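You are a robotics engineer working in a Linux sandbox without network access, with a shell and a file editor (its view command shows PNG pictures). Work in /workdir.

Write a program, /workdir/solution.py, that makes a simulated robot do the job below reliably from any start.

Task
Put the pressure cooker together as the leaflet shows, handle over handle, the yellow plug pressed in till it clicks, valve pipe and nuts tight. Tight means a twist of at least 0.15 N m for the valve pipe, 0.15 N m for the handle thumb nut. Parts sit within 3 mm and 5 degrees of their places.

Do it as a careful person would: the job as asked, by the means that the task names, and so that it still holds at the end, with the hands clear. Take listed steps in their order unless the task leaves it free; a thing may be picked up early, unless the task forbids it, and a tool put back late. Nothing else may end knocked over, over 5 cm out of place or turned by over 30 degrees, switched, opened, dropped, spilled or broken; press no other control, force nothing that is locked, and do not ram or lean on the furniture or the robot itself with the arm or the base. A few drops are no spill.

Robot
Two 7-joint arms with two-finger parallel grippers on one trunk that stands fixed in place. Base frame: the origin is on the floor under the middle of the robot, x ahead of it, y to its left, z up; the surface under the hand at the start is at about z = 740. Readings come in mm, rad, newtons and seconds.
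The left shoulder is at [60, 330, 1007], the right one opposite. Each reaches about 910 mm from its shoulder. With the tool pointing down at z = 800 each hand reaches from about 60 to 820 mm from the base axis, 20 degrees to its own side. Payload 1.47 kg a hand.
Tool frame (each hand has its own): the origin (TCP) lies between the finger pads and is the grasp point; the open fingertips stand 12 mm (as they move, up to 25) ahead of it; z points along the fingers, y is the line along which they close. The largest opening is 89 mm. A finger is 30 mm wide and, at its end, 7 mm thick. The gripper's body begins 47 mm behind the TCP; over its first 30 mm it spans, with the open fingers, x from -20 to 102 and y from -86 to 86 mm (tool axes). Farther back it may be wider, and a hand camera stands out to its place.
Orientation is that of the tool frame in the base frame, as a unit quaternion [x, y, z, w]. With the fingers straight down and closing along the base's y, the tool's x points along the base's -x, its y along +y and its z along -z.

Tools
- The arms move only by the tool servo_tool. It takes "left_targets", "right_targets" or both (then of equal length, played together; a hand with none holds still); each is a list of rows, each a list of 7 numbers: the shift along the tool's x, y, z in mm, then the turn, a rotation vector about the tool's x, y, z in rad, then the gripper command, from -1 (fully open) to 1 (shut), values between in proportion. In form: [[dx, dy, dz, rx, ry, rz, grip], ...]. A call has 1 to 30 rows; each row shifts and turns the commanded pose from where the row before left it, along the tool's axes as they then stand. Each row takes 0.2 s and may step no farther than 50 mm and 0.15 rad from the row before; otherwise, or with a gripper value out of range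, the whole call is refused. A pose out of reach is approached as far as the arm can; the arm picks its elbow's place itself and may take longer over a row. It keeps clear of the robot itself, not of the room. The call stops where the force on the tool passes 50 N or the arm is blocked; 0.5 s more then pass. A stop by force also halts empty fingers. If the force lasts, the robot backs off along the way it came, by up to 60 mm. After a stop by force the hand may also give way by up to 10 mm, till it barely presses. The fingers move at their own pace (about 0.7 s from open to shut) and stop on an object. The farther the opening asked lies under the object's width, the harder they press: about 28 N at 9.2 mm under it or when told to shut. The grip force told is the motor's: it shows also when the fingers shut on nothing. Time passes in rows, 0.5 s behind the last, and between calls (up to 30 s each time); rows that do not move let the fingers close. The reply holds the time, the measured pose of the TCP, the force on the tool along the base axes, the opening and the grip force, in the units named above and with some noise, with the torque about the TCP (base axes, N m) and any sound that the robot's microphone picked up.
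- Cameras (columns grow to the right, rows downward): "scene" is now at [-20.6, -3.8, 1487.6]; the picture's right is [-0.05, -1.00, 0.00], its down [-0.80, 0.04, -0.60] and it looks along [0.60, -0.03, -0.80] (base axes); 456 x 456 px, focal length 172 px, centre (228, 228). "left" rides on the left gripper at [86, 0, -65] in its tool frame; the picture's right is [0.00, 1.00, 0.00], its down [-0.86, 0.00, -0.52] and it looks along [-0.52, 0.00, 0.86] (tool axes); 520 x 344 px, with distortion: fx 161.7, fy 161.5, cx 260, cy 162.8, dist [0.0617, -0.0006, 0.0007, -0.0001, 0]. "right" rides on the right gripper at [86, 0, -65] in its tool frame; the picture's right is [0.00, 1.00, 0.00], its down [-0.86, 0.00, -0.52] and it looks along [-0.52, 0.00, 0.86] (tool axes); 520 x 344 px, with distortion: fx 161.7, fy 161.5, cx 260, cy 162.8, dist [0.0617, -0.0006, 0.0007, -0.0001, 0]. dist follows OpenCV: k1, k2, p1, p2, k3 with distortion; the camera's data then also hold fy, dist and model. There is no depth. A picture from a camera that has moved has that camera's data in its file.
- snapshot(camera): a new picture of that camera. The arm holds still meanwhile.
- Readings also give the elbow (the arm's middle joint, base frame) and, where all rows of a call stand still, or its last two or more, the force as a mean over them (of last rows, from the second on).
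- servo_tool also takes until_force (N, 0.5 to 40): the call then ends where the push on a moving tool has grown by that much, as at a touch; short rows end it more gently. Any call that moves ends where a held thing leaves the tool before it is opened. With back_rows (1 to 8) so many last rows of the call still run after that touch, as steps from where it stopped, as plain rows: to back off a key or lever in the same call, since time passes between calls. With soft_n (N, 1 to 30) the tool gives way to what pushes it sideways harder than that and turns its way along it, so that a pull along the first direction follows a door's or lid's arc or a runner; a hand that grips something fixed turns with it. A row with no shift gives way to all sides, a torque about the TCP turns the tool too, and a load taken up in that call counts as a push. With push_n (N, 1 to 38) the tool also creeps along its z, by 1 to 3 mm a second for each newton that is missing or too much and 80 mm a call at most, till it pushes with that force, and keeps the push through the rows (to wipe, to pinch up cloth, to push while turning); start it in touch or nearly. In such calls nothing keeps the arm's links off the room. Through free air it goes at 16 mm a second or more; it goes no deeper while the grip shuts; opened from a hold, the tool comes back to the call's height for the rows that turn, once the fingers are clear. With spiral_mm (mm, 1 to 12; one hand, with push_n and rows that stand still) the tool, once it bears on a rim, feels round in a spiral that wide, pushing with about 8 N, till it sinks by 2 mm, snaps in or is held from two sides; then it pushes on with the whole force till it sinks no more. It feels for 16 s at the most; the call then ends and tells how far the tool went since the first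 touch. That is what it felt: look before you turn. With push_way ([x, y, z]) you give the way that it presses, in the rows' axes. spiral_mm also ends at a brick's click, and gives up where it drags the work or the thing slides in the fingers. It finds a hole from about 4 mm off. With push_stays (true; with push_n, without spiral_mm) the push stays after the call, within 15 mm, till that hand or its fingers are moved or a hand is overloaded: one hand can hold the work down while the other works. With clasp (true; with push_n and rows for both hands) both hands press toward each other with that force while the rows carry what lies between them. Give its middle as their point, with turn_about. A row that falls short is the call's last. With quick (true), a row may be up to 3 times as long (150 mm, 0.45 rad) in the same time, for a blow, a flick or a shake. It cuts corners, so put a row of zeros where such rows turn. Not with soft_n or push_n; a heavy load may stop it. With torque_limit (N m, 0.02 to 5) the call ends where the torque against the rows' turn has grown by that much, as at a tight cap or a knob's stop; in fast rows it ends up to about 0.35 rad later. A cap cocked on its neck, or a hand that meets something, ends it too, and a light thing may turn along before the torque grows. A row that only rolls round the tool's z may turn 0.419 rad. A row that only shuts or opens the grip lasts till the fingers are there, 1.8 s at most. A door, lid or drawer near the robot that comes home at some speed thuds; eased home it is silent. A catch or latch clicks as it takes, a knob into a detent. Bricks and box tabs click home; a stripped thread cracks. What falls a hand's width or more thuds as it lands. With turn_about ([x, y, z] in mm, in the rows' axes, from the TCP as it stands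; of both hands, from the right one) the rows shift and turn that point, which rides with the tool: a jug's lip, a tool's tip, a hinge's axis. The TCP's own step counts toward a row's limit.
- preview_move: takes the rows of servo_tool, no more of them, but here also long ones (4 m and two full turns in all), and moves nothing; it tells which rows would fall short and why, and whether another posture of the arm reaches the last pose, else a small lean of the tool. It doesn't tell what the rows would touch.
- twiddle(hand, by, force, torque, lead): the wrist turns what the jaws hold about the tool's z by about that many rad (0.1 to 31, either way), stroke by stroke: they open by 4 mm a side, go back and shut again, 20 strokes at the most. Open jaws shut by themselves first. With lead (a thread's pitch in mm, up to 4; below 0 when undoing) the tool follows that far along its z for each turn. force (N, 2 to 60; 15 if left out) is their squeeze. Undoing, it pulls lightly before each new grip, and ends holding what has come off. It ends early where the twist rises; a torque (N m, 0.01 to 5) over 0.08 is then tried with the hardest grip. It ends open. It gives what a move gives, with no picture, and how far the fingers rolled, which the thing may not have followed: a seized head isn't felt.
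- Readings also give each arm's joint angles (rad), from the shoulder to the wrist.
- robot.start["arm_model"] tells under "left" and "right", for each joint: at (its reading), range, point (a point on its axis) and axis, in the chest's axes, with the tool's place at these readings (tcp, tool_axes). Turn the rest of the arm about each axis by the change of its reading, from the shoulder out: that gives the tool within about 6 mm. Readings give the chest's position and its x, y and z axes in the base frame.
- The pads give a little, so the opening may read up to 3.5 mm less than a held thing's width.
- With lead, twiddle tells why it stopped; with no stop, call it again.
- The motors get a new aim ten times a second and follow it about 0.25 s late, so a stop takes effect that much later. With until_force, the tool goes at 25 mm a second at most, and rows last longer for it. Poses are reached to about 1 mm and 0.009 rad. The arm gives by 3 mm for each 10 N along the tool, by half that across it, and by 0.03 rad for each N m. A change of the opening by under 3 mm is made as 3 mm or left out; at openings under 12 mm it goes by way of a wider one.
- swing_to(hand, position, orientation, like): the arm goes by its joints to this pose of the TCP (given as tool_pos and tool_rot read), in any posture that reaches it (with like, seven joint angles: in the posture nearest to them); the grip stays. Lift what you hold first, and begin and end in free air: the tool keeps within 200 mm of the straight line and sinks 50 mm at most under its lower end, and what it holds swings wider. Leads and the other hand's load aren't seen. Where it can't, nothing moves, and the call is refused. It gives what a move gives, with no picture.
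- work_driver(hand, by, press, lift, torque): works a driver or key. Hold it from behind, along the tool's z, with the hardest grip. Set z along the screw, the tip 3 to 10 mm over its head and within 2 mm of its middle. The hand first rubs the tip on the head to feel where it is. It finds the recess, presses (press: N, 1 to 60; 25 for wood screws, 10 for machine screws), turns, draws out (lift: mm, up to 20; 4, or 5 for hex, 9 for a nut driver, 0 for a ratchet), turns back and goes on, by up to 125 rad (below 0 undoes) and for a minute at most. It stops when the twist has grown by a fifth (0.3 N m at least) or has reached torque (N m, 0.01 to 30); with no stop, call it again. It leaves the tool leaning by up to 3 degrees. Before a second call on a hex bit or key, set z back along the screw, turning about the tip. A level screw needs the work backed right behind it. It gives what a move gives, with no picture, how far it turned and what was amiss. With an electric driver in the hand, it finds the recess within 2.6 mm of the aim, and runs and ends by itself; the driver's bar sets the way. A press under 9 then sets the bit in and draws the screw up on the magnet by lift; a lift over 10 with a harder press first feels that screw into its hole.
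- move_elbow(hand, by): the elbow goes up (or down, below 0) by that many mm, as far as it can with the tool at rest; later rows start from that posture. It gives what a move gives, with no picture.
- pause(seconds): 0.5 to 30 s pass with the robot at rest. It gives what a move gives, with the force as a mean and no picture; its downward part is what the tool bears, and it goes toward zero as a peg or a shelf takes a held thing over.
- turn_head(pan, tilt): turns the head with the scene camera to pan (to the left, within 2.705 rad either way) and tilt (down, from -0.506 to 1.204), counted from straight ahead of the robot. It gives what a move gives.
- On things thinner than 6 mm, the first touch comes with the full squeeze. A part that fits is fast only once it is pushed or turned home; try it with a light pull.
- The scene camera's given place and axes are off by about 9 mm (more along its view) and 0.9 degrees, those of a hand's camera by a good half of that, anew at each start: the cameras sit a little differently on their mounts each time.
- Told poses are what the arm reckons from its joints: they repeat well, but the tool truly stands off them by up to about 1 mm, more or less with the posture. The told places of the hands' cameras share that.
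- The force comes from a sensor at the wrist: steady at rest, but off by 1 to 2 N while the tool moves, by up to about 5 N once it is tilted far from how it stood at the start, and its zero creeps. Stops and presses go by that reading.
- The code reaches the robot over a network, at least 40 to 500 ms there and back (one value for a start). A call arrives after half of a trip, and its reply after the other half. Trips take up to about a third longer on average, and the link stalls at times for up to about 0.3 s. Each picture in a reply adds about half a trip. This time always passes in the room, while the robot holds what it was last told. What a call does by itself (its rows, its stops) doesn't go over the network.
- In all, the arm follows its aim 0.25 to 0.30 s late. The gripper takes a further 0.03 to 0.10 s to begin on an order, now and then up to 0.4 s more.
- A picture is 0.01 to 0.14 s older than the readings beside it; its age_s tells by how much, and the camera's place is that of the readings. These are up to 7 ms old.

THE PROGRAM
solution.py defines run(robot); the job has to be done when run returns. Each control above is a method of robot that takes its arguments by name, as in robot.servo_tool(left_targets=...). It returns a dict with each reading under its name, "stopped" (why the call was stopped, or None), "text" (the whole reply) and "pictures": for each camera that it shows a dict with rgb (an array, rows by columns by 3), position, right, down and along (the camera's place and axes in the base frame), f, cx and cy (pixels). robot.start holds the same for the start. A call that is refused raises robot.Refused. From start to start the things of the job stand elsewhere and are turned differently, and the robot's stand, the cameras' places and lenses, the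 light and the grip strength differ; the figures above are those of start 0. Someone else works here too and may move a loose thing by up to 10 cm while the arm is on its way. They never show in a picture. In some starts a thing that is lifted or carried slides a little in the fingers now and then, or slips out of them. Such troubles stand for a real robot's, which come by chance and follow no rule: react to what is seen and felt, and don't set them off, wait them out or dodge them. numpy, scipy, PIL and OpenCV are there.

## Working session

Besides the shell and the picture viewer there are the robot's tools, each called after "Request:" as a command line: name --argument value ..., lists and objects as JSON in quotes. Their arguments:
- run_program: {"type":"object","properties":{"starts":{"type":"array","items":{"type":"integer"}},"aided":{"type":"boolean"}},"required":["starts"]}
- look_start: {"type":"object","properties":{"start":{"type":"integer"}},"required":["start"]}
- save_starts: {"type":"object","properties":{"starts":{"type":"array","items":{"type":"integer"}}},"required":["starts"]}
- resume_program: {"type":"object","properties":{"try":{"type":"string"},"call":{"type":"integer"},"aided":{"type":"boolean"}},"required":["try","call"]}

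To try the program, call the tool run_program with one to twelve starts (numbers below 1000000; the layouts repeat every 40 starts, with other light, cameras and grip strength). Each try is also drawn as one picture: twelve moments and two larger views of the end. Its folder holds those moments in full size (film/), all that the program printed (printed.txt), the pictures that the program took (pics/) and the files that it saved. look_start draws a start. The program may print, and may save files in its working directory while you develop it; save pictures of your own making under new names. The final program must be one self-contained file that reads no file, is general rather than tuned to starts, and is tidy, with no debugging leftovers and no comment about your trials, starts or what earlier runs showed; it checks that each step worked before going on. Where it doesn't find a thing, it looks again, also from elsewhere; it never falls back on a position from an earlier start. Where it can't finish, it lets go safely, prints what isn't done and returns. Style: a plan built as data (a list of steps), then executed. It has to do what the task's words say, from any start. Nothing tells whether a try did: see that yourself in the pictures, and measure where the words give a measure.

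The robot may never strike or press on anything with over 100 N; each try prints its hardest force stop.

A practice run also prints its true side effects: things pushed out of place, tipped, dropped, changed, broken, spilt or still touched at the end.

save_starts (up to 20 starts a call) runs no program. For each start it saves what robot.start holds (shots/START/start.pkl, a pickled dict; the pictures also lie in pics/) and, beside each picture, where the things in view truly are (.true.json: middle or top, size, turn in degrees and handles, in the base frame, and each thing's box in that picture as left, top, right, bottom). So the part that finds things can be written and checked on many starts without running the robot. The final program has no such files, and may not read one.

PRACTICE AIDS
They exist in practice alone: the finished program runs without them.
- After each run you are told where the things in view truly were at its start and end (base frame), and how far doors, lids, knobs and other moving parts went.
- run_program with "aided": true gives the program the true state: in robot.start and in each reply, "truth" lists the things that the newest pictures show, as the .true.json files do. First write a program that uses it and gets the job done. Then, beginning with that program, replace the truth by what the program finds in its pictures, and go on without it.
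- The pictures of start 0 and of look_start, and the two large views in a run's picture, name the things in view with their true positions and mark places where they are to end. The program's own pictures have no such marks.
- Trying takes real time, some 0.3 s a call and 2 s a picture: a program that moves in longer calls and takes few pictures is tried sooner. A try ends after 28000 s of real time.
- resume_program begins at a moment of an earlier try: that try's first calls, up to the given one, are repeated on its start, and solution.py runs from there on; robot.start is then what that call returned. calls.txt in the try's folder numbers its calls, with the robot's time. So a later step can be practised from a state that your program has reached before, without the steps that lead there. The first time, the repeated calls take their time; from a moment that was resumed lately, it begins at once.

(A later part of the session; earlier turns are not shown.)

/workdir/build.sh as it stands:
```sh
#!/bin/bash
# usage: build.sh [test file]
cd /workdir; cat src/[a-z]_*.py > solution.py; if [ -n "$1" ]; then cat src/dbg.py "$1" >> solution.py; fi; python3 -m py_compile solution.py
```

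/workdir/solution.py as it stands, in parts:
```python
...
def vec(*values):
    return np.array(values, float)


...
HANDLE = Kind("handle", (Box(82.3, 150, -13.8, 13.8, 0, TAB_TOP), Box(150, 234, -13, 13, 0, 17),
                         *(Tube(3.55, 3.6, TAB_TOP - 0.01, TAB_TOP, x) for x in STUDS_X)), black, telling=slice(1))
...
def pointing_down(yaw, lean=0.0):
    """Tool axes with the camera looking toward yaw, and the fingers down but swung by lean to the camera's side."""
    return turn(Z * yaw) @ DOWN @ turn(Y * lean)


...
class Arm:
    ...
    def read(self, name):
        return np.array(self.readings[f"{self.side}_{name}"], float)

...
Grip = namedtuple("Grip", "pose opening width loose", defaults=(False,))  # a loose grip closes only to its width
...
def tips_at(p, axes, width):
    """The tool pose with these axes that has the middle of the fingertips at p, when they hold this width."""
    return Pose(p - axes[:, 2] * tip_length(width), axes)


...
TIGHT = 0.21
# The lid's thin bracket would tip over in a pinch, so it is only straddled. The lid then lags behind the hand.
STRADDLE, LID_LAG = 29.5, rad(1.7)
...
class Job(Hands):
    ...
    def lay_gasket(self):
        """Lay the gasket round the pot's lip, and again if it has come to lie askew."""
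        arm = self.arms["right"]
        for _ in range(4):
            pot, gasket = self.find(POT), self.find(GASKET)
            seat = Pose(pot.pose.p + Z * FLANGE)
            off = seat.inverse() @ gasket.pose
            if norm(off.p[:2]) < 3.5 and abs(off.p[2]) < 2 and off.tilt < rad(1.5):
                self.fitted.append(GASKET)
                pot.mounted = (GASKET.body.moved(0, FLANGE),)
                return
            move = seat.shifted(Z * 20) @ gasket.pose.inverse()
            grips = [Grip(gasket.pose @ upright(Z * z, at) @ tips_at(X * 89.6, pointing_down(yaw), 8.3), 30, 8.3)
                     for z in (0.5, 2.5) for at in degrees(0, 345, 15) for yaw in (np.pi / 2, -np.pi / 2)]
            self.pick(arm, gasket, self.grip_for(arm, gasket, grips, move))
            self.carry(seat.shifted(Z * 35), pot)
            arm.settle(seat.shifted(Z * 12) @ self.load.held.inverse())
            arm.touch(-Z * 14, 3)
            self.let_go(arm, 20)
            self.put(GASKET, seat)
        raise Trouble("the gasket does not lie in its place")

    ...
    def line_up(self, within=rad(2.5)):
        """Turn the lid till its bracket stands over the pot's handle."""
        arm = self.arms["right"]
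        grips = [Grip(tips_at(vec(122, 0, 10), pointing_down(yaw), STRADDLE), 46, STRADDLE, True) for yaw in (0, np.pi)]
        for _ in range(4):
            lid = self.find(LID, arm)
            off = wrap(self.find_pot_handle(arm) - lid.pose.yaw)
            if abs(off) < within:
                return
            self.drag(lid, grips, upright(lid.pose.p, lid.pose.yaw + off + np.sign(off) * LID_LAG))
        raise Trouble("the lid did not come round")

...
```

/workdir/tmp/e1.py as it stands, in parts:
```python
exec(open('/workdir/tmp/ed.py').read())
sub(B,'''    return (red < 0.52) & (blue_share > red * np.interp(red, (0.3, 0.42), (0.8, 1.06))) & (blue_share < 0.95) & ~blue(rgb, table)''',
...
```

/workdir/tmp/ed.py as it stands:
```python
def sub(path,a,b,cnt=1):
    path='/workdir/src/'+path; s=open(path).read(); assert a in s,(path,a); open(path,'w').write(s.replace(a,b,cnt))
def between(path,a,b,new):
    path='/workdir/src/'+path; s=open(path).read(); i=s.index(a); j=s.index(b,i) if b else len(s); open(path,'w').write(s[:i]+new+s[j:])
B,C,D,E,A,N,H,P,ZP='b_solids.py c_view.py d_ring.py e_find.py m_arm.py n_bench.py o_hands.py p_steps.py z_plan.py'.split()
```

Request:
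resume_program --try "068_start87" --call 882 --aided true

```text
start 87: the program ran to its end; ended at 1642 s after 217 calls; force stops 0; side effects: none; picture: runs/077_start87/film.png
truly, at the start (base frame, mm): small pressure cooker pot middle [674.0, -9.0, 805.0], turned -15.0 degrees; lid gasket middle [715.0, -335.0, 756.0], turned -90.0 degrees; small pressure cooker lid middle [694.0, 282.0, 767.0], turned 179.0 degrees; valve washer middle [740.0, -300.0, 753.0], turned -90.0 degrees; valve weight middle [675.0, -335.0, 757.0], turned -90.0 degrees; lid handle middle [542.0, 284.0, 753.0], turned -91.0 degrees; safety plug middle [561.0, -358.0, 752.0], turned -177.0 degrees; valve pipe middle [825.0, -194.0, 751.0], turned -154.0 degrees; handle thumb nut middle [534.0, -183.0, 748.0], turned 26.0 degrees; handle thumb nut middle [560.0, -395.0, 752.0], turned -90.0 degrees
truly, at the end (base frame, mm): small pressure cooker pot middle [526.0, 46.0, 805.0], turned 112.0 degrees; small pressure cooker lid middle [542.0, 1.0, 876.0], turned 116.0 degrees; valve weight middle [552.0, -19.0, 919.0], turned -94.0 degrees; lid handle middle [484.0, 122.0, 879.0], turned 115.0 degrees; beige tray middle [665.0, -335.0, 746.0], turned -90.0 degrees; brown tray middle [667.0, 283.0, 746.0], turned -91.0 degrees
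True 0 10 | pot 119 lid 118 t0 off 2.9 -> pot 119 lid 127 t0 off 0.9
True 0 -10 | pot 119 lid 127 t0 off 0.9 -> pot 117 lid 119 t0 off 2.3
True 0 -10 | pot 117 lid 119 t0 off 2.3 -> pot 113 lid 109 t0 off 1.6
True 0 10 | pot 113 lid 109 t0 off 1.6 -> pot 113 lid 117 t0 off 2.1
False 0 10 | pot 113 lid 117 t0 off 2.1 -> pot 113 lid 126 t0 off 1.3
False 0 -10 | pot 113 lid 126 t0 off 1.3 -> pot 111 lid 116 t0 off 0.4
False 0 -10 | pot 111 lid 116 t0 off 0.4 -> pot 111 lid 106 t0 off 0.8
False 0 10 | pot 111 lid 106 t0 off 0.8 -> pot 111 lid 116 t0 off 1.1
False 1.5 10 | pot 111 lid 116 t0 off 1.1 -> pot 111 lid 126 t0 off 1.2
False 1.5 -10 | pot 111 lid 126 t0 off 1.2 -> pot 111 lid 116 t0 off 0.9
False 1.5 -10 | pot 111 lid 116 t0 off 0.9 -> pot 110 lid 106 t0 off 2.8
False 1.5 10 | pot 110 lid 106 t0 off 2.8 -> pot 112 lid 116 t0 off 0.4
The pressure cooker is put together.
```

```bash
cd /workdir; python3 - <<'E'
exec(open('tmp/ed.py').read())
sub(P,'''        arm = self.arms["right"]
        grips = [Grip(tips_at(vec(122, 0, 10), pointing_down(yaw), STRADDLE), 46, STRADDLE, True) for yaw in (0, np.pi)]
''','''        arm, bare = self.arms["right"], HANDLE not in self.fitted
        width, lag = (STRADDLE, LID_LAG) if bare else (27, 0)
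        grips = [Grip(tips_at(vec(122, 0, 10), pointing_down(yaw), width), 46, width, bare) for yaw in (0, np.pi)]
''')
sub(P,"np.sign(off) * LID_LAG))","np.sign(off) * lag))")
sub(P,"# The lid's thin bracket would tip over in a pinch, so it is only straddled. The lid then lags behind the hand.","# The bare bracket is thin and would tip over in a pinch, so it is only straddled. The lid then lags behind the hand.")
E
./build.sh; awk 'length>120' solution.py; wc -l solution.py; python3 -m pyflakes solution.py 2>/dev/null; grep -n "open(\|pickle\|truth\|import" solution.py; cp solution.py tmp/solution_078.py; rm -rf tmp/src_078; cp -r src tmp/src_078
```

```text
2083 solution.py
5:from collections import namedtuple
6:from dataclasses import dataclass, field
7:from functools import lru_cache
8:from itertools import product
10:import cv2
11:import numpy as np
12:from scipy.optimize import least_squares
13:from scipy.spatial.transform import Rotation
```

Request:
run_program --starts '[152,155,156,157,158,159,160,161,162,163,164,165]'

```text
start 152: the program ran to its end; ended at 1262 s after 808 calls; force stops 0; side effects: none; picture: runs/078_start152/film.png
truly, at the start (base frame, mm): small pressure cooker pot middle [622.0, -53.0, 805.0], turned -3.0 degrees; lid gasket middle [665.0, -335.0, 756.0], turned -90.0 degrees; small pressure cooker lid middle [653.0, 365.0, 767.0], turned 109.0 degrees; valve washer middle [690.0, -300.0, 753.0], turned -90.0 degrees; valve weight middle [625.0, -335.0, 757.0], turned -90.0 degrees; lid handle middle [469.0, 356.0, 753.0], turned -90.0 degrees; safety plug middle [517.0, -289.0, 752.0], turned 8.0 degrees; valve pipe middle [685.0, -370.0, 759.0], turned -90.0 degrees; handle thumb nut middle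 [509.0, -184.0, 748.0], turned -2.0 degrees; handle thumb nut middle [521.0, -329.0, 752.0], turned 119.0 degrees; beige tray middle [615.0, -335.0, 746.0], turned -90.0 degrees
truly, at the end (base frame, mm): small pressure cooker pot middle [504.0, 44.0, 805.0], turned 117.0 degrees; small pressure cooker lid middle [524.0, 0.0, 876.0], turned 117.0 degrees; valve weight middle [535.0, -21.0, 919.0], turned -93.0 degrees; lid handle middle [463.0, 121.0, 879.0], turned 116.0 degrees; brown tray middle [600.0, 341.0, 746.0], turned -91.0 degrees; beige tray middle [615.0, -336.0, 746.0], turned -90.0 degrees; yellow t-shirt middle [711.0, -601.0, 762.0], its own corners (two of the hem, then the upper outer ends) [[661.0, -624.0, 743.0], [716.0, -595.0, 742.0], [744.0, -662.0, 741.0], [668.0, -486.0, 741.0]], the middle of its top edge [757.0, -565.0, 742.0], 22% lying open
The plug is home, and its click was heard.
The valve pipe has taken a twist of 0.26 N m.
The nut has taken a twist of 0.22 N m.
The nut has taken a twist of 0.25 N m.
The pressure cooker is put together.

start 155: the program ran to its end; ended at 1501 s after 896 calls; force stops 1, the hardest at 50 N; side effects: none; picture: runs/078_start155/film.png
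truly, at the start (base frame, mm): small pressure cooker pot middle [681.0, -73.0, 805.0], turned 175.0 degrees; lid gasket middle [665.0, -335.0, 756.0], turned -90.0 degrees; small pressure cooker lid middle [694.0, 295.0, 767.0], turned -30.0 degrees; valve washer middle [690.0, -300.0, 753.0], turned -90.0 degrees; valve weight middle [625.0, -335.0, 757.0], turned -90.0 degrees; lid handle middle [499.0, 372.0, 753.0], turned 76.0 degrees; safety plug middle [551.0, -320.0, 752.0], turned -92.0 degrees; valve pipe middle [685.0, -370.0, 759.0], turned -90.0 degrees; handle thumb nut middle [472.0, -292.0, 752.0], turned -64.0 degrees; handle thumb nut middle [510.0, -395.0, 752.0], turned -90.0 degrees; brown tray middle [610.0, 305.0, 746.0], turned -103.0 degrees; beige tray middle [615.0, -335.0, 746.0], turned -90.0 degrees
truly, at the end (base frame, mm): small pressure cooker pot middle [506.0, 43.0, 805.0], turned 120.0 degrees; small pressure cooker lid middle [530.0, 0.0, 876.0], turned 120.0 degrees; valve weight middle [542.0, -20.0, 919.0], turned -91.0 degrees; lid handle middle [463.0, 117.0, 879.0], turned 119.0 degrees; beige tray middle [615.0, -335.0, 746.0], turned -90.0 degrees; brown tray middle [610.0, 305.0, 746.0], turned -103.0 degrees; yellow t-shirt middle [711.0, -601.0, 762.0], its own corners (two of the hem, then the upper outer ends) [[661.0, -624.0, 743.0], [716.0, -595.0, 742.0], [744.0, -662.0, 741.0], [668.0, -486.0, 741.0]], the middle of its top edge [757.0, -565.0, 742.0], 22% lying open
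The plug is home, and its click was heard.
The valve pipe has taken a twist of 0.21 N m.
put the weight on: the right arm did not get through: stopped in row 3 (right hand): the held thing left the tool; the commanded pose is now the measured one
The nut has taken a twist of 0.22 N m.
The nut has taken a twist of 0.28 N m.
The pressure cooker is put together.

start 156: the program ran to its end; ended at 1395 s after 865 calls; force stops 0; side effects: none; picture: runs/078_start156/film.png
truly, at the start (base frame, mm): small pressure cooker pot middle [643.0, 12.0, 805.0], turned -159.0 degrees; lid gasket middle [665.0, -285.0, 756.0], turned -90.0 degrees; small pressure cooker lid middle [656.0, 378.0, 767.0], turned -170.0 degrees; valve washer middle [690.0, -250.0, 753.0], turned -90.0 degrees; valve weight middle [625.0, -285.0, 757.0], turned -90.0 degrees; lid handle middle [507.0, 351.0, 753.0], turned -80.0 degrees; safety plug middle [542.0, -247.0, 752.0], turned -95.0 degrees; valve pipe middle [796.0, -297.0, 751.0], turned -25.0 degrees; handle thumb nut middle [464.0, -287.0, 752.0], turned -95.0 degrees; handle thumb nut middle [510.0, -345.0, 752.0], turned -90.0 degrees
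truly, at the end (base frame, mm): small pressure cooker pot middle [507.0, 43.0, 805.0], turned 117.0 degrees; small pressure cooker lid middle [528.0, 3.0, 876.0], turned 117.0 degrees; valve washer middle [539.0, -18.0, 890.0], turned -94.0 degrees; valve weight middle [538.0, -17.0, 919.0], turned -94.0 degrees; lid handle middle [467.0, 123.0, 879.0], turned 117.0 degrees; valve pipe middle [538.0, -18.0, 907.0], turned -107.0 degrees; handle thumb nut middle [477.0, 103.0, 890.0], turned 44.0 degrees; handle thumb nut middle [496.0, 66.0, 890.0], turned -46.0 degrees; brown tray middle [630.0, 374.0, 746.0], turned -80.0 degrees; beige tray middle [615.0, -285.0, 746.0], turned -90.0 degrees; yellow t-shirt middle [712.0, -550.0, 762.0], its own corners (two of the hem, then the upper outer ends) [[661.0, -573.0, 743.0], [716.0, -544.0, 742.0], [744.0, -612.0, 741.0], [668.0, -435.0, 741.0]], the middle of its top edge [757.0, -515.0, 742.0], 22% lying open
The plug is home, and its click was heard.
The valve pipe has taken a twist of 0.27 N m.
The nut has taken a twist of 0.26 N m.
The nut has taken a twist of 0.26 N m.
The pressure cooker is put together.

start 157: the program ran to its end; ended at 1476 s after 900 calls; force stops 0; side effects: none; picture: runs/078_start157/film.png
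truly, at the start (base frame, mm): small pressure cooker pot middle [711.0, 82.0, 805.0], turned -4.0 degrees; lid gasket middle [665.0, -285.0, 756.0], turned -90.0 degrees; small pressure cooker lid middle [660.0, 347.0, 767.0], turned -179.0 degrees; valve washer middle [690.0, -250.0, 753.0], turned -90.0 degrees; valve weight middle [625.0, -285.0, 757.0], turned -90.0 degrees; lid handle middle [509.0, 345.0, 753.0], turned -89.0 degrees; safety plug middle [547.0, -254.0, 752.0], turned 179.0 degrees; valve pipe middle [685.0, -320.0, 759.0], turned -90.0 degrees; handle thumb nut middle [474.0, -290.0, 752.0], turned -3.0 degrees; handle thumb nut middle [542.0, -323.0, 752.0], turned -164.0 degrees; beige tray middle [615.0, -285.0, 746.0], turned -90.0 degrees
truly, at the end (base frame, mm): small pressure cooker pot middle [506.0, 44.0, 805.0], turned 115.0 degrees; small pressure cooker lid middle [524.0, 0.0, 876.0], turned 115.0 degrees; valve weight middle [534.0, -21.0, 919.0], turned -86.0 degrees; lid handle middle [469.0, 123.0, 879.0], turned 114.0 degrees; handle thumb nut middle [495.0, 64.0, 890.0], turned 89.0 degrees; handle thumb nut middle [477.0, 102.0, 890.0], turned -32.0 degrees; brown tray middle [634.0, 347.0, 746.0], turned -89.0 degrees; beige tray middle [615.0, -285.0, 746.0], turned -90.0 degrees; yellow t-shirt middle [712.0, -551.0, 762.0], its own corners (two of the hem, then the upper outer ends) [[661.0, -574.0, 743.0], [716.0, -545.0, 742.0], [744.0, -612.0, 741.0], [668.0, -436.0, 741.0]], the middle of its top edge [757.0, -515.0, 742.0], 22% lying open
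The plug is home, and its click was heard.
The valve pipe has taken a twist of 0.25 N m.
put the lid handle on: the handle is no longer where it was seen
The nut has taken a twist of 0.26 N m.
The nut has taken a twist of 0.27 N m.
The pressure cooker is put together.

start 158: the program ran to its end; ended at 1247 s after 809 calls; force stops 0; side effects: none; picture: runs/078_start158/film.png
truly, at the start (base frame, mm): small pressure cooker pot middle [653.0, 44.0, 805.0], turned 167.0 degrees; lid gasket middle [715.0, -285.0, 756.0], turned -90.0 degrees; small pressure cooker lid middle [708.0, 333.0, 767.0], turned 172.0 degrees; valve washer middle [740.0, -250.0, 753.0], turned -90.0 degrees; valve weight middle [675.0, -285.0, 757.0], turned -90.0 degrees; lid handle middle [558.0, 354.0, 753.0], turned -98.0 degrees; safety plug middle [544.0, -300.0, 752.0], turned 81.0 degrees; valve pipe middle [735.0, -320.0, 759.0], turned -90.0 degrees; handle thumb nut middle [512.0, -124.0, 748.0], turned 37.0 degrees; handle thumb nut middle [580.0, -267.0, 752.0], turned -67.0 degrees
truly, at the end (base frame, mm): small pressure cooker pot middle [522.0, 141.0, 805.0], turned 117.0 degrees; small pressure cooker lid middle [543.0, 96.0, 876.0], turned 117.0 degrees; valve weight middle [553.0, 76.0, 919.0], turned -93.0 degrees; lid handle middle [483.0, 217.0, 879.0], turned 117.0 degrees; handle thumb nut middle [512.0, 160.0, 890.0], turned 168.0 degrees; handle thumb nut middle [493.0, 197.0, 890.0], turned 74.0 degrees; brown tray middle [682.0, 336.0, 746.0], turned -98.0 degrees; beige tray middle [666.0, -285.0, 746.0], turned -90.0 degrees
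The plug is home, and its click was heard.
The valve pipe has taken a twist of 0.22 N m.
The nut has taken a twist of 0.22 N m.
The nut has taken a twist of 0.27 N m.
The pressure cooker is put together.

start 159: the program ran to its end; ended at 2769 s after 1489 calls; force stops 0; side effects: none; picture: runs/078_start159/film.png
truly, at the start (base frame, mm): small pressure cooker pot middle [692.0, -52.0, 805.0], turned 101.0 degrees; lid gasket middle [665.0, -394.0, 756.0], turned -90.0 degrees; small pressure cooker lid middle [654.0, 287.0, 767.0], turned -175.0 degrees; valve washer middle [690.0, -359.0, 753.0], turned -90.0 degrees; valve weight middle [625.0, -395.0, 757.0], turned -90.0 degrees; lid handle middle [502.0, 274.0, 753.0], turned -85.0 degrees; safety plug middle [531.0, -408.0, 752.0], turned -17.0 degrees; valve pipe middle [685.0, -429.0, 759.0], turned -90.0 degrees; handle thumb nut middle [487.0, -325.0, 752.0], turned 95.0 degrees; handle thumb nut middle [497.0, -473.0, 752.0], turned 112.0 degrees; brown tray middle [627.0, 285.0, 746.0], turned -85.0 degrees; beige tray middle [615.0, -395.0, 746.0], turned -90.0 degrees
truly, at the end (base frame, mm): small pressure cooker pot middle [503.0, 13.0, 805.0], turned 124.0 degrees; small pressure cooker lid middle [529.0, -29.0, 876.0], turned 124.0 degrees; valve washer middle [542.0, -48.0, 890.0], turned 34.0 degrees; valve weight middle [541.0, -48.0, 919.0], turned 163.0 degrees; lid handle middle [453.0, 84.0, 879.0], turned 124.0 degrees; handle thumb nut middle [489.0, 30.0, 890.0], turned -116.0 degrees; handle thumb nut middle [466.0, 65.0, 890.0], turned -29.0 degrees; beige tray middle [624.0, -407.0, 746.0], turned -69.0 degrees; brown tray middle [627.0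, 285.0, 746.0], turned -85.0 degrees
The plug is home, and its click was heard.
put the washer on: the washer is no longer where it was seen
put the washer on: the fingers met something on their way to the washer
The valve pipe has taken a twist of 0.23 N m.
put the weight on: the right arm did not get through: stopped in row 7 (right hand): the held thing left the tool; the commanded pose is now the measured one
put the weight on: the fingers do not get at the weight
put the weight on: the weight is no longer where it was seen
put the weight on: the weight is no longer where it was seen
put the weight on: the fingers missed the weight
The nut has taken a twist of 0.21 N m.
The nut has taken a twist of 0.26 N m.
The pressure cooker is put together.

start 160: the program ran to its end; ended at 1324 s after 779 calls; force stops 0; side effects: none; picture: runs/078_start160/film.png
truly, at the start (base frame, mm): small pressure cooker pot middle [628.0, -70.0, 805.0], turned -27.0 degrees; lid gasket middle [663.0, -367.0, 756.0], turned -91.0 degrees; small pressure cooker lid middle [660.0, 296.0, 767.0], turned -179.0 degrees; valve washer middle [688.0, -333.0, 753.0], turned -91.0 degrees; valve weight middle [623.0, -367.0, 757.0], turned -91.0 degrees; lid handle middle [509.0, 292.0, 753.0], turned -89.0 degrees; safety plug middle [513.0, -365.0, 754.0], turned -91.0 degrees; valve pipe middle [682.0, -402.0, 759.0], turned -91.0 degrees; handle thumb nut middle [463.0, -350.0, 752.0], turned -119.0 degrees; handle thumb nut middle [518.0, -444.0, 752.0], turned -27.0 degrees; beige tray middle [613.0, -366.0, 746.0], turned -91.0 degrees; brown tray middle [634.0, 295.0, 746.0], turned -89.0 degrees
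truly, at the end (base frame, mm): small pressure cooker pot middle [504.0, 40.0, 805.0], turned 123.0 degrees; small pressure cooker lid middle [528.0, 0.0, 876.0], turned 122.0 degrees; valve weight middle [540.0, -20.0, 919.0], turned -92.0 degrees; lid handle middle [456.0, 114.0, 879.0], turned 124.0 degrees; handle thumb nut middle [469.0, 96.0, 890.0], turned 17.0 degrees; handle thumb nut middle [491.0, 60.0, 890.0], turned 159.0 degrees; beige tray middle [613.0, -368.0, 746.0], turned -91.0 degrees; brown tray middle [634.0, 295.0, 746.0], turned -89.0 degrees
The plug is home, and its click was heard.
The valve pipe has taken a twist of 0.25 N m.
The nut has taken a twist of 0.31 N m.
The nut has taken a twist of 0.24 N m.
The pressure cooker is put together.

start 161: the program ran to its end; ended at 1506 s after 845 calls; force stops 0; side effects: none; picture: runs/078_start161/film.png
truly, at the start (base frame, mm): small pressure cooker pot middle [727.0, -32.0, 805.0], turned -91.0 degrees; lid gasket middle [660.0, -343.0, 756.0], turned -89.0 degrees; small pressure cooker lid middle [657.0, 342.0, 767.0], turned -177.0 degrees; valve washer middle [685.0, -308.0, 753.0], turned -89.0 degrees; valve weight middle [620.0, -344.0, 757.0], turned -89.0 degrees; lid handle middle [505.0, 334.0, 753.0], turned -87.0 degrees; safety plug middle [498.0, -317.0, 752.0], turned 70.0 degrees; valve pipe middle [681.0, -378.0, 759.0], turned -89.0 degrees; handle thumb nut middle [482.0, -182.0, 748.0], turned -134.0 degrees; handle thumb nut middle [530.0, -443.0, 752.0], turned -147.0 degrees; beige tray middle [610.0, -344.0, 746.0], turned -89.0 degrees
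truly, at the end (base frame, mm): small pressure cooker pot middle [507.0, 44.0, 805.0], turned 114.0 degrees; small pressure cooker lid middle [526.0, -1.0, 876.0], turned 114.0 degrees; valve washer middle [535.0, -23.0, 890.0], turned -97.0 degrees; valve weight middle [536.0, -22.0, 919.0], turned -93.0 degrees; lid handle middle [472.0, 123.0, 879.0], turned 114.0 degrees; handle thumb nut middle [481.0, 102.0, 890.0], turned -89.0 degrees; beige tray middle [612.0, -343.0, 746.0], turned -89.0 degrees; brown tray middle [630.0, 341.0, 746.0], turned -87.0 degrees; yellow t-shirt middle [711.0, -601.0, 762.0], its own corners (two of the hem, then the upper outer ends) [[661.0, -624.0, 743.0], [716.0, -595.0, 742.0], [744.0, -662.0, 741.0], [668.0, -486.0, 741.0]], the middle of its top edge [757.0, -565.0, 742.0], 22% lying open
set the lid on: the left arm did not get through: stopped in row 3 (left hand): the held thing left the tool; the commanded pose is now the measured one
The plug is home, and its click was heard.
The valve pipe has taken a twist of 0.25 N m.
The nut has taken a twist of 0.25 N m.
The nut has taken a twist of 0.24 N m.
The pressure cooker is put together.

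start 162: the program ran to its end; ended at 1277 s after 799 calls; force stops 0; side effects: none; picture: runs/078_start162/film.png
truly, at the start (base frame, mm): small pressure cooker pot middle [679.0, -33.0, 805.0], turned 147.0 degrees; lid gasket middle [715.0, -335.0, 756.0], turned -90.0 degrees; small pressure cooker lid middle [706.0, 313.0, 767.0], turned 179.0 degrees; valve washer middle [740.0, -300.0, 753.0], turned -90.0 degrees; valve weight middle [544.0, -305.0, 757.0], turned -158.0 degrees; lid handle middle [554.0, 315.0, 753.0], turned -91.0 degrees; safety plug middle [590.0, -332.0, 752.0], turned 89.0 degrees; valve pipe middle [735.0, -370.0, 759.0], turned -90.0 degrees; handle thumb nut middle [520.0, -245.0, 752.0], turned -101.0 degrees; handle thumb nut middle [582.0, -411.0, 752.0], turned 102.0 degrees; brown tray middle [679.0, 314.0, 746.0], turned -91.0 degrees
truly, at the end (base frame, mm): small pressure cooker pot middle [523.0, 43.0, 805.0], turned 117.0 degrees; small pressure cooker lid middle [542.0, 2.0, 876.0], turned 116.0 degrees; valve weight middle [553.0, -19.0, 919.0], turned -162.0 degrees; lid handle middle [482.0, 123.0, 879.0], turned 117.0 degrees; handle thumb nut middle [492.0, 103.0, 890.0], turned 38.0 degrees; handle thumb nut middle [511.0, 65.0, 890.0], turned -85.0 degrees; beige tray middle [665.0, -335.0, 746.0], turned -90.0 degrees; brown tray middle [679.0, 314.0, 746.0], turned -91.0 degrees
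The plug is home, and its click was heard.
The valve pipe has taken a twist of 0.22 N m.
The nut has taken a twist of 0.23 N m.
The nut has taken a twist of 0.23 N m.
The pressure cooker is put together.

start 163: the program ran to its end; ended at 1412 s after 865 calls; force stops 0; side effects: none; picture: runs/078_start163/film.png
truly, at the start (base frame, mm): small pressure cooker pot middle [678.0, -44.0, 805.0], turned -160.0 degrees; lid gasket middle [665.0, -335.0, 756.0], turned -90.0 degrees; small pressure cooker lid middle [658.0, 340.0, 767.0], turned 166.0 degrees; valve washer middle [690.0, -300.0, 753.0], turned -90.0 degrees; valve weight middle [625.0, -335.0, 757.0], turned -90.0 degrees; lid handle middle [511.0, 377.0, 753.0], turned -104.0 degrees; safety plug middle [515.0, -335.0, 754.0], turned -90.0 degrees; valve pipe middle [685.0, -370.0, 759.0], turned -90.0 degrees; handle thumb nut middle [484.0, -273.0, 752.0], turned -23.0 degrees; handle thumb nut middle [525.0, -405.0, 752.0], turned -32.0 degrees
truly, at the end (base frame, mm): small pressure cooker pot middle [506.0, 43.0, 805.0], turned 118.0 degrees; small pressure cooker lid middle [526.0, 0.0, 876.0], turned 118.0 degrees; valve weight middle [537.0, -21.0, 919.0], turned -93.0 degrees; lid handle middle [464.0, 120.0, 879.0], turned 117.0 degrees; handle thumb nut middle [493.0, 62.0, 890.0], turned 41.0 degrees; handle thumb nut middle [474.0, 100.0, 890.0], turned 108.0 degrees; beige tray middle [615.0, -335.0, 746.0], turned -90.0 degrees; brown tray middle [632.0, 347.0, 746.0], turned -104.0 degrees; yellow t-shirt middle [711.0, -601.0, 762.0], its own corners (two of the hem, then the upper outer ends) [[661.0, -624.0, 743.0], [716.0, -595.0, 742.0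], [744.0, -662.0, 741.0], [668.0, -486.0, 741.0]], the middle of its top edge [757.0, -565.0, 742.0], 22% lying open
The plug is home, and its click was heard.
The valve pipe has taken a twist of 0.29 N m.
put the lid handle on: the handle is no longer where it was seen
The nut has taken a twist of 0.27 N m.
The nut has taken a twist of 0.23 N m.
The pressure cooker is put together.

start 164: the program ran to its end; ended at 1431 s after 861 calls; force stops 0; side effects: none; picture: runs/078_start164/film.png
truly, at the start (base frame, mm): small pressure cooker pot middle [711.0, 38.0, 805.0], turned -83.0 degrees; lid gasket middle [715.0, -285.0, 756.0], turned -90.0 degrees; small pressure cooker lid middle [713.0, 413.0, 767.0], turned -163.0 degrees; valve washer middle [740.0, -250.0, 753.0], turned -90.0 degrees; valve weight middle [594.0, -250.0, 757.0], turned 93.0 degrees; lid handle middle [568.0, 368.0, 753.0], turned -73.0 degrees; safety plug middle [547.0, -292.0, 752.0], turned -101.0 degrees; valve pipe middle [735.0, -320.0, 759.0], turned -90.0 degrees; handle thumb nut middle [521.0, -184.0, 752.0], turned 171.0 degrees; handle thumb nut middle [571.0, -382.0, 752.0], turned 124.0 degrees
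truly, at the end (base frame, mm): small pressure cooker pot middle [515.0, 41.0, 805.0], turned 121.0 degrees; small pressure cooker lid middle [537.0, -1.0, 876.0], turned 120.0 degrees; valve washer middle [549.0, -21.0, 890.0], turned -89.0 degrees; valve weight middle [549.0, -21.0, 919.0], turned 92.0 degrees; lid handle middle [470.0, 116.0, 879.0], turned 120.0 degrees; brown tray middle [688.0, 405.0, 746.0], turned -73.0 degrees; beige tray middle [665.0, -285.0, 746.0], turned -90.0 degrees
The plug is home, and its click was heard.
The valve pipe has taken a twist of 0.25 N m.
The nut has taken a twist of 0.22 N m.
The nut has taken a twist of 0.24 N m.
The pressure cooker is put together.

start 165: the program ran to its end; ended at 1847 s after 1167 calls; force stops 0; side effects: none; picture: runs/078_start165/film.png
truly, at the start (base frame, mm): small pressure cooker pot middle [617.0, 77.0, 805.0], turned -90.0 degrees; lid gasket middle [660.0, -243.0, 756.0], turned -93.0 degrees; small pressure cooker lid middle [640.0, 395.0, 767.0], turned -175.0 degrees; valve washer middle [687.0, -210.0, 753.0], turned -93.0 degrees; valve weight middle [498.0, -299.0, 757.0], turned 99.0 degrees; lid handle middle [489.0, 381.0, 753.0], turned -85.0 degrees; safety plug middle [490.0, -331.0, 752.0], turned -159.0 degrees; valve pipe middle [678.0, -279.0, 759.0], turned -93.0 degrees; handle thumb nut middle [511.0, -137.0, 752.0], turned 35.0 degrees; handle thumb nut middle [527.0, -245.0, 752.0], turned 14.0 degrees; brown tray middle [613.0, 392.0, 746.0], turned -85.0 degrees
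truly, at the end (base frame, mm): small pressure cooker pot middle [497.0, 89.0, 805.0], turned 117.0 degrees; small pressure cooker lid middle [518.0, 45.0, 876.0], turned 117.0 degrees; valve washer middle [529.0, 24.0, 890.0], turned -102.0 degrees; valve weight middle [529.0, 24.0, 919.0], turned 96.0 degrees; lid handle middle [457.0, 166.0, 879.0], turned 117.0 degrees; brown tray middle [613.0, 392.0, 746.0], turned -85.0 degrees; beige tray middle [610.0, -240.0, 746.0], turned -93.0 degrees; yellow t-shirt middle [712.0, -500.0, 762.0], its own corners (two of the hem, then the upper outer ends) [[661.0, -523.0, 743.0], [716.0, -494.0, 742.0], [744.0, -562.0, 741.0], [668.0, -385.0, 741.0]], the middle of its top edge [757.0, -465.0, 742.0], 22% lying open
The plug is home, and its click was heard.
The valve pipe has taken a twist of 0.25 N m.
The nut has taken a twist of 0.26 N m.
The nut has taken a twist of 0.02 N m.
The nut has taken a twist of 0.02 N m.
The nut has taken a twist of 0.02 N m.
The nut has taken a twist of 0.03 N m.
The nut has taken a twist of 0.03 N m.
The nut has taken a twist of 0.32 N m.
The pressure cooker is put together.
```

```bash
cd /workdir; cmp solution.py tmp/solution_078.py && echo same; cat tmp/endv.py; python3 tmp/endv.py 078
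```

```text
same
import sys,glob,cv2,numpy as np,json
ims=[]
for d in sorted(glob.glob(f'/workdir/runs/{sys.argv[1]}_start*')):
    f=sorted(glob.glob(d+'/pics/*_right.png'),key=lambda f:int(f.split('/')[-1].split('_')[0]))[-1]
    im=cv2.imread(f)[10:190,70:450]; ims.append(cv2.putText(im.copy(),d.split('start')[1],(5,20),0,.6,(0,0,255),2))
ims+=[0*ims[0]]*(-len(ims)%4)
cv2.imwrite('/workdir/tmp/m.png',np.vstack([np.hstack(ims[i:i+4]) for i in range(0,len(ims),4)]))
```

View /workdir/tmp/m.png

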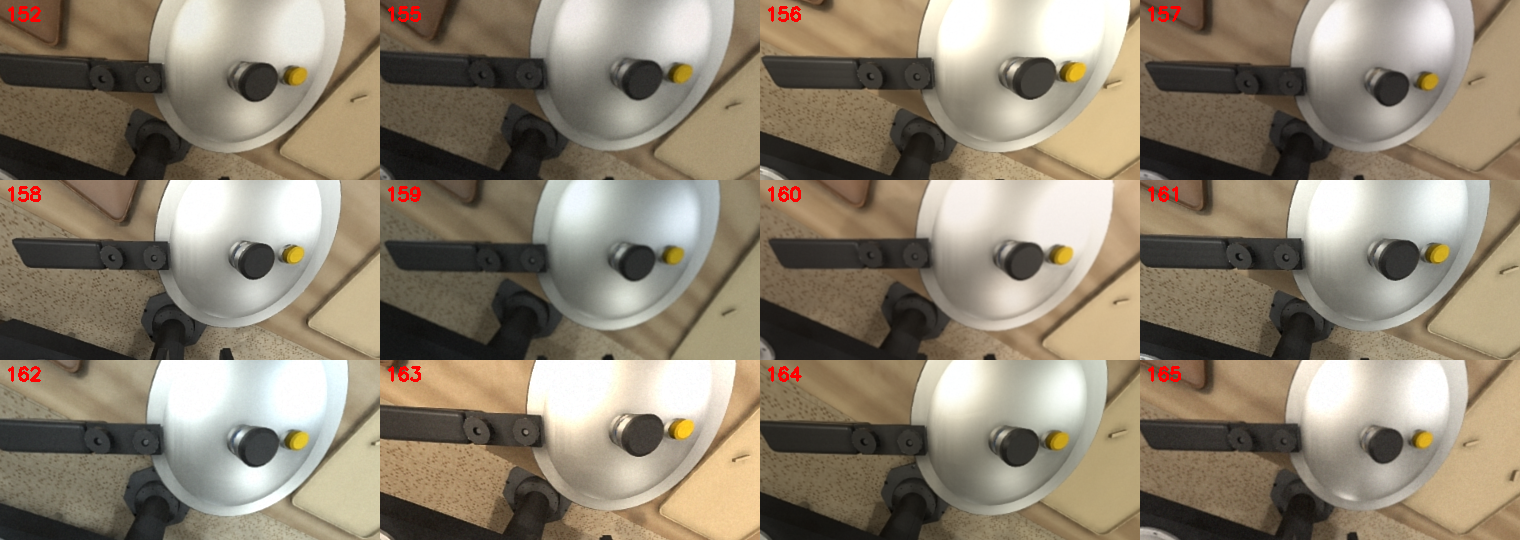

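```bash
cd /workdir; ./build.sh tmp/x0.py
```

```text
(no output)
```

Request:
run_program --starts '[155,159,165]' --aided true

```text
start 155: the program ran to its end; ended at 1365 s after 812 calls; force stops 0; side effects: none; picture: runs/079_start155/film.png
truly, at the start (base frame, mm): small pressure cooker pot middle [681.0, -73.0, 805.0], turned 175.0 degrees; lid gasket middle [665.0, -335.0, 756.0], turned -90.0 degrees; small pressure cooker lid middle [694.0, 295.0, 767.0], turned -30.0 degrees; valve washer middle [690.0, -300.0, 753.0], turned -90.0 degrees; valve weight middle [625.0, -335.0, 757.0], turned -90.0 degrees; lid handle middle [499.0, 372.0, 753.0], turned 76.0 degrees; safety plug middle [551.0, -320.0, 752.0], turned -92.0 degrees; valve pipe middle [685.0, -370.0, 759.0], turned -90.0 degrees; handle thumb nut middle [472.0, -292.0, 752.0], turned -64.0 degrees; handle thumb nut middle [510.0, -395.0, 752.0], turned -90.0 degrees; brown tray middle [610.0, 305.0, 746.0], turned -103.0 degrees; beige tray middle [615.0, -335.0, 746.0], turned -90.0 degrees
truly, at the end (base frame, mm): small pressure cooker pot middle [507.0, 38.0, 805.0], turned 118.0 degrees; small pressure cooker lid middle [529.0, -6.0, 876.0], turned 118.0 degrees; valve washer middle [539.0, -27.0, 890.0], turned -29.0 degrees; valve weight middle [539.0, -27.0, 919.0], turned -91.0 degrees; lid handle middle [465.0, 114.0, 879.0], turned 117.0 degrees; beige tray middle [615.0, -335.0, 746.0], turned -90.0 degrees; brown tray middle [610.0, 305.0, 746.0], turned -103.0 degrees; yellow t-shirt middle [711.0, -601.0, 762.0], its own corners (two of the hem, then the upper outer ends) [[661.0, -624.0, 743.0], [716.0, -595.0, 742.0], [744.0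, -662.0, 741.0], [668.0, -486.0, 741.0]], the middle of its top edge [757.0, -565.0, 742.0], 22% lying open
The plug is home, and its click was heard.
The valve pipe has taken a twist of 0.23 N m.
The nut has taken a twist of 0.25 N m.
The nut has taken a twist of 0.25 N m.
The pressure cooker is put together.

start 159: the program ran to its end; ended at 1578 s after 855 calls; force stops 0; side effects: none; picture: runs/079_start159/film.png
truly, at the start (base frame, mm): small pressure cooker pot middle [692.0, -52.0, 805.0], turned 101.0 degrees; lid gasket middle [665.0, -394.0, 756.0], turned -90.0 degrees; small pressure cooker lid middle [654.0, 287.0, 767.0], turned -175.0 degrees; valve washer middle [690.0, -359.0, 753.0], turned -90.0 degrees; valve weight middle [625.0, -395.0, 757.0], turned -90.0 degrees; lid handle middle [502.0, 274.0, 753.0], turned -85.0 degrees; safety plug middle [531.0, -408.0, 752.0], turned -17.0 degrees; valve pipe middle [685.0, -429.0, 759.0], turned -90.0 degrees; handle thumb nut middle [487.0, -325.0, 752.0], turned 95.0 degrees; handle thumb nut middle [497.0, -473.0, 752.0], turned 112.0 degrees; brown tray middle [627.0, 285.0, 746.0], turned -85.0 degrees; beige tray middle [615.0, -395.0, 746.0], turned -90.0 degrees
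truly, at the end (base frame, mm): small pressure cooker pot middle [505.0, 16.0, 805.0], turned 122.0 degrees; small pressure cooker lid middle [530.0, -27.0, 876.0], turned 121.0 degrees; valve washer middle [542.0, -46.0, 890.0], turned 0.0 degrees; valve weight middle [541.0, -46.0, 919.0], turned -91.0 degrees; lid handle middle [460.0, 89.0, 879.0], turned 122.0 degrees; handle thumb nut middle [471.0, 70.0, 890.0], turned 149.0 degrees; handle thumb nut middle [493.0, 34.0, 890.0], turned -102.0 degrees; beige tray middle [615.0, -395.0, 746.0], turned -90.0 degrees; brown tray middle [627.0, 285.0, 746.0], turned -85.0 degrees
The plug is home, and its click was heard.
The valve pipe has taken a twist of 0.27 N m.
The nut has taken a twist of 0.22 N m.
The nut has taken a twist of 0.22 N m.
The pressure cooker is put together.

start 165: the program ran to its end; ended at 1870 s after 1179 calls; force stops 0; side effects: none; picture: runs/079_start165/film.png
truly, at the start (base frame, mm): small pressure cooker pot middle [617.0, 77.0, 805.0], turned -90.0 degrees; lid gasket middle [660.0, -243.0, 756.0], turned -93.0 degrees; small pressure cooker lid middle [640.0, 395.0, 767.0], turned -175.0 degrees; valve washer middle [687.0, -210.0, 753.0], turned -93.0 degrees; valve weight middle [498.0, -299.0, 757.0], turned 99.0 degrees; lid handle middle [489.0, 381.0, 753.0], turned -85.0 degrees; safety plug middle [490.0, -331.0, 752.0], turned -159.0 degrees; valve pipe middle [678.0, -279.0, 759.0], turned -93.0 degrees; handle thumb nut middle [511.0, -137.0, 752.0], turned 35.0 degrees; handle thumb nut middle [527.0, -245.0, 752.0], turned 14.0 degrees; brown tray middle [613.0, 392.0, 746.0], turned -85.0 degrees
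truly, at the end (base frame, mm): small pressure cooker pot middle [506.0, 101.0, 805.0], turned 110.0 degrees; small pressure cooker lid middle [520.0, 58.0, 876.0], turned 110.0 degrees; valve weight middle [528.0, 36.0, 919.0], turned 94.0 degrees; lid handle middle [474.0, 186.0, 879.0], turned 110.0 degrees; brown tray middle [613.0, 392.0, 746.0], turned -85.0 degrees; beige tray middle [610.0, -240.0, 746.0], turned -93.0 degrees; yellow t-shirt middle [712.0, -500.0, 762.0], its own corners (two of the hem, then the upper outer ends) [[661.0, -523.0, 743.0], [716.0, -494.0, 742.0], [744.0, -562.0, 741.0], [668.0, -385.0, 741.0]], the middle of its top edge [757.0, -465.0, 742.0], 22% lying open
The plug is home, and its click was heard.
The valve pipe has taken a twist of 0.25 N m.
The nut has taken a twist of 0.24 N m.
The nut has taken a twist of 0.00 N m.
The nut has taken a twist of 0.03 N m.
The nut has taken a twist of 0.02 N m.
The nut has taken a twist of 0.02 N m.
The nut has taken a twist of 0.02 N m.
The nut has taken a twist of 0.22 N m.
The pressure cooker is put together.
```

```bash
cd /workdir; ./build.sh; cmp solution.py tmp/solution_078.py && echo restored; grep -n "50 N\|overload\|force on" runs/079_start155/log.txt | cut -c1-220 | head
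```

```text
restored
70: 140.5  . right {'until_force': 3} [629.2 -24.  888. ] F [0.2 0.  0.6] Tz -0.01 w 8.7 stopped in row 7 (right hand): the force on the tool changed by as muc 
128: 258.6   . left {'until_force': np.int64(5)} [540.4 -24.1 904.1] F [ 0.2 -0.1 -2.5] Tz 0.0 w 27.6 stopped in row 13 (left hand): the force on the tool changed by as muc 
181: 336.7   . right {'until_force': 3} [ 550.1 -302.8  770.6] F [-0.1  0.   0.3] Tz 0.0 w 32.1 stopped in row 4 (right hand): the force on the tool changed by as muc 
210: 377.7   . right {'until_force': 4} [564.7 -68.8 919.7] F [-0.4 -0.4  0.8] Tz 0.01 w 0.0 stopped in row 12 (right hand): the force on the tool changed by as mu 
240: 428.6   . right {'until_force': np.int64(3)} [541.3 -24.7 914.3] F [-0.1 -0.2  0.6] Tz 0.01 w 20.7 stopped in row 12 (right hand): the force on the tool changed by as mu 
275: 479.6   . right {'until_force': np.int64(3)} [541.2 -25.6 925.9] F [ 0.1 -0.1  0.2] Tz 0.0 w 21.9 stopped in row 10 (right hand): the force on the tool changed by as mu 
342: 637.3   . right {'until_force': 4} [540.6 -26.4 946.4] F [ 0.1 -0.1  0.7] Tz 0.01 w 0.0 stopped in row 12 (right hand): the force on the tool changed by as mu 
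390: 721.8   . right {'until_force': np.int64(3)} [540.5 -26.2 941.2] F [0.2 0.  0.3] Tz 0.01 w 27.9 stopped in row 17 (right hand): the force on the tool changed by as mu 
412: 744.5    . left {'until_force': 4} [494.2 352.6 780.7] F [0.4 0.2 1. ] Tz 0.01 w 0.0 stopped in row 14 (left hand): the force on the tool changed by as muc 
415: 752.2    . left {'until_force': 4} [500.6 377.4 786.7] F [0.4 0.3 0.8] Tz 0.01 w 0.0 stopped in row 11 (left hand): the force on the tool changed by as muc 
```

```bash
cd /workdir; awk '/===== screw the outer/{p=1} p' runs/079_start165/log.txt | grep "torque_limit\|run_down\|tighten\|look #" | sed 's/np.int64//g; s/.torque_limit.: 0.08, //; s/(right hand): //' | cut -c1-190 | head -60; sed -n 1,3p runs/078_start155/calls.txt; ls runs/078_start155/pics/*.png | sed 's/.*\///; s/.png//' | tr '\n' ' '
```

```text
1158.1   look #92 right [421.3, 131.2, 965.0] y24.2 t180 w 39.9 | handle[472,180,879]y115t0 nut[499,121,890]y93t0
1164.0   look #93 right [444.3, -136.9, 821.7] y0.2 t180 w 39.9 | nut[511,-136,752]y35t0
1169.8   look #94 right [444.7, -242.3, 822.0] y0.2 t180 w 39.9 | 
1180.0    look #95 right [511.2, -146.0, 809.9] y-94.3 t180 w 30.9 | nut[511,-136,752]y35t0
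1202.9   look #96 right [466.5, -171.3, 821.8] y0.1 t180 w 30.9 | nut[534,-170,752]y65t0
1207.5   look #97 right [467.3, -276.1, 822.0] y0.1 t180 w 30.9 | 
1216.1   look #98 right [535.2, -168.9, 809.1] y0.1 t180 w 36.8 | nut[534,-170,752]y65t0
1234.7  look #99 right [482.3, 160.0, 943.1] y150.0 t180 w 22.1 | handle[472,180,879]y115t0 nut[482,160,917]y-145t0
1248.6  . right {'push_n': 2} [482.1 160.  921.3] F [0.9 0.3 3.4] Tz 0.05 w 22.1  
1252.9  > run_down seat nut 2
1258.6    look #100 right [420.7, 131.3, 965.5] y24.1 t180 w 30.0 | handle[472,181,879]y114t0 nut[482,160,896]y-5t0 nut[499,122,890]y93t0
1274.9   . right {'push_n': 2} [482. 160. 915.] F [ 0.9 -0.3  0.7] Tz -0.01 w 21.6 stopped in row 18 the torque grew by the amount asked; t 
1277.0  < run_down True
1277.0  > tighten seat nut (218, -3, 0.61, 0)
1281.5    look #101 right [421.0, 132.8, 964.9] y23.8 t180 w 30.4 | handle[471,181,879]y114t0 nut[481,160,895]y157t0 nut[498,122,890]y93t0
1346.6  < tighten False
1346.6  > run_down seat nut 2
1352.3    look #102 right [420.4, 132.6, 964.4] y24.0 t180 w 30.9 | handle[472,182,879]y114t0 nut[481,160,895]y74t0 nut[498,122,890]y93t0
1367.6   . right {'push_n': 2} [481.9 160.7 914.7] F [0.4 0.6 0.8] Tz 0.0 w 21.6 stopped in row 12 the torque grew by the amount asked; t 
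1370.6  < run_down True
1370.6  > tighten seat nut (218, -3, 0.61, 0)
1374.5    look #103 right [421.0, 132.7, 964.4] y23.5 t180 w 30.4 | handle[471,183,879]y114t0 nut[481,161,894]y-43t0 nut[498,123,890]y93t0
1440.3  < tighten False
1440.3  > run_down seat nut 2
1446.1    look #104 right [420.5, 134.2, 963.9] y23.8 t180 w 30.4 | handle[472,183,879]y113t0 nut[481,161,894]y-126t0 nut[498,123,890]y93t0
1459.0   . right {'push_n': 2} [480.8 162.2 914.6] F [-0.6  0.   0.2] Tz 0.0 w 22.1 stopped in row 8 the torque grew by the amount asked; th 
1461.2  < run_down True
1461.2  > tighten seat nut (218, -3, 0.61, 0)
1466.5    look #105 right [420.0, 134.1, 964.5] y23.3 t180 w 30.9 | handle[468,181,879]y115t0 nut[478,160,894]y165t0 nut[495,122,890]y94t0
1534.7  < tighten False
1534.7  > run_down seat nut 2
1540.5    look #106 right [417.9, 132.0, 964.2] y24.5 t180 w 30.4 | handle[469,180,879]y114t0 nut[478,159,894]y83t0 nut[495,121,890]y94t0
1557.3   . right {'push_n': 2} [478.6 160.4 914.6] F [-0.1 -0.2  0.7] Tz 0.0 w 22.1 stopped in row 22 the torque grew by the amount asked; t 
1559.6  < run_down True
1559.6  > tighten seat nut (218, -3, 0.61, 0)
1565.3    look #107 right [417.4, 131.5, 964.7] y24.5 t180 w 29.6 | handle[471,183,879]y112t0 nut[480,162,893]y-151t0 nut[496,123,890]y92t0
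1630.2  < tighten False
1630.2  > run_down seat nut 2
1636.0    look #108 right [418.2, 136.1, 964.9] y22.3 t180 w 30.0 | handle[472,184,879]y112t0 nut[480,162,893]y126t0 nut[496,123,890]y92t0
1652.2   . right {'push_n': 2} [481.7 163.1 914.7] F [ 1.1 -0.2  0.8] Tz 0.04 w 21.2 stopped in row 13 the torque grew by the amount asked; t 
1654.5  < run_down True
1654.5  > tighten seat nut (218, -3, 0.61, 0)
1658.2    look #109 right [419.0, 137.5, 964.8] y22.0 t180 w 30.4 | handle[474,185,879]y111t0 nut[482,163,893]y-4t0 nut[496,124,890]y91t0
1723.6  < tighten False
1723.6  > run_down seat nut 2
1729.3    look #110 right [419.1, 139.1, 965.2] y20.6 t180 w 30.0 | handle[474,185,879]y110t0 nut[482,163,892]y-87t0 nut[497,124,890]y91t0
1746.1   . right {'push_n': 2} [483.  163.9 914.7] F [ 0.  -0.1  2.4] Tz 0.05 w 21.2  
1759.2   . right {'push_n': 2} [482.6 163.6 914.9] F [ 0.2 -0.3  2.2] Tz 0.05 w 21.2  
1773.4   . right {'push_n': 2} [482.8 164.5 914.2] F [ 0.5 -0.7  2. ] Tz 0.01 w 21.2  
1776.8  < run_down False
1776.8  > run_down seat nut 2
1782.4    look #111 right [419.9, 140.4, 964.4] y20.2 t180 w 30.4 | handle[475,186,879]y110t0 nut[482,165,890]y-88t0 nut[496,125,890]y90t0
1796.9   . right {'push_n': 2} [482.4 164.5 915.3] F [0.1 0.7 0.4] Tz -0.02 w 21.2 stopped in row 12 the torque grew by the amount asked; t 
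1799.8  < run_down True
1799.8  > tighten seat nut (218, -3, 0.61, 0)
1804.4    look #112 right [420.0, 140.9, 964.8] y20.3 t180 w 30.4 | handle[473,185,879]y110t0 nut[481,164,890]y143t0 nut[496,124,890]y91t0
1838.3  < tighten True
1844.0   look #113 right [419.5, 141.2, 964.1] y19.8 t180 w 30.4 | handle[474,186,879]y110t0 nut[482,164,890]y129t0 nut[496,124,890]y90t0
1860.7    look #114 right [447.0, 64.7, 1002.1] y19.3 t180 w 39.9 | weight[528,36,919]y94t0
1864.1   look #115 right [447.0, 64.8, 1002.1] y19.3 t180 w 39.9 | weight[528,36,919]y94t0
1 5.5 s servo_tool
2 6.6 s pause
3 6.8 s snapshot
000_left 000_right 000_scene 004_left 008_right 013_right 018_right 022_right 026_right 029_right 033_right 037_right 045_left 059_right 063_right 068_right 072_right 076_right 082_right 092_right 101_right 105_right 109_right 112_right 117_left 121_left 124_left 127_left 131_left 134_left 138_right 142_right 147_left 152_left 157_left 166_left 179_right 184_right 195_right 199_right 203_right 207_right 212_right 216_right 221_right 234_right 250_right 254_right 266_right 271_right 275_right 280_right 293_right 310_right 313_right 317_right 320_right 326_right 338_right 354_right 381_right 405_right 430_right 440_left 443_left 446_left 451_right 454_right 458_right 462_right 467_right 482_left 485_left 488_left 493_right 497_right 501_right 505_right 509_right 513_right 517_right 524_left 527_right 531_right 535_right 539_right 544_right 555_right 567_right 571_left 588_left 592_left 597_left 606_left 620_right 624_right 628_right 632_right 637_right 649_right 665_right 691_right 718_right 746_right 783_right 794_right 798_right 802_right 807_right 820_right 837_right 865_right 894_right 920_right 946_right 956_right 959_right 
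```

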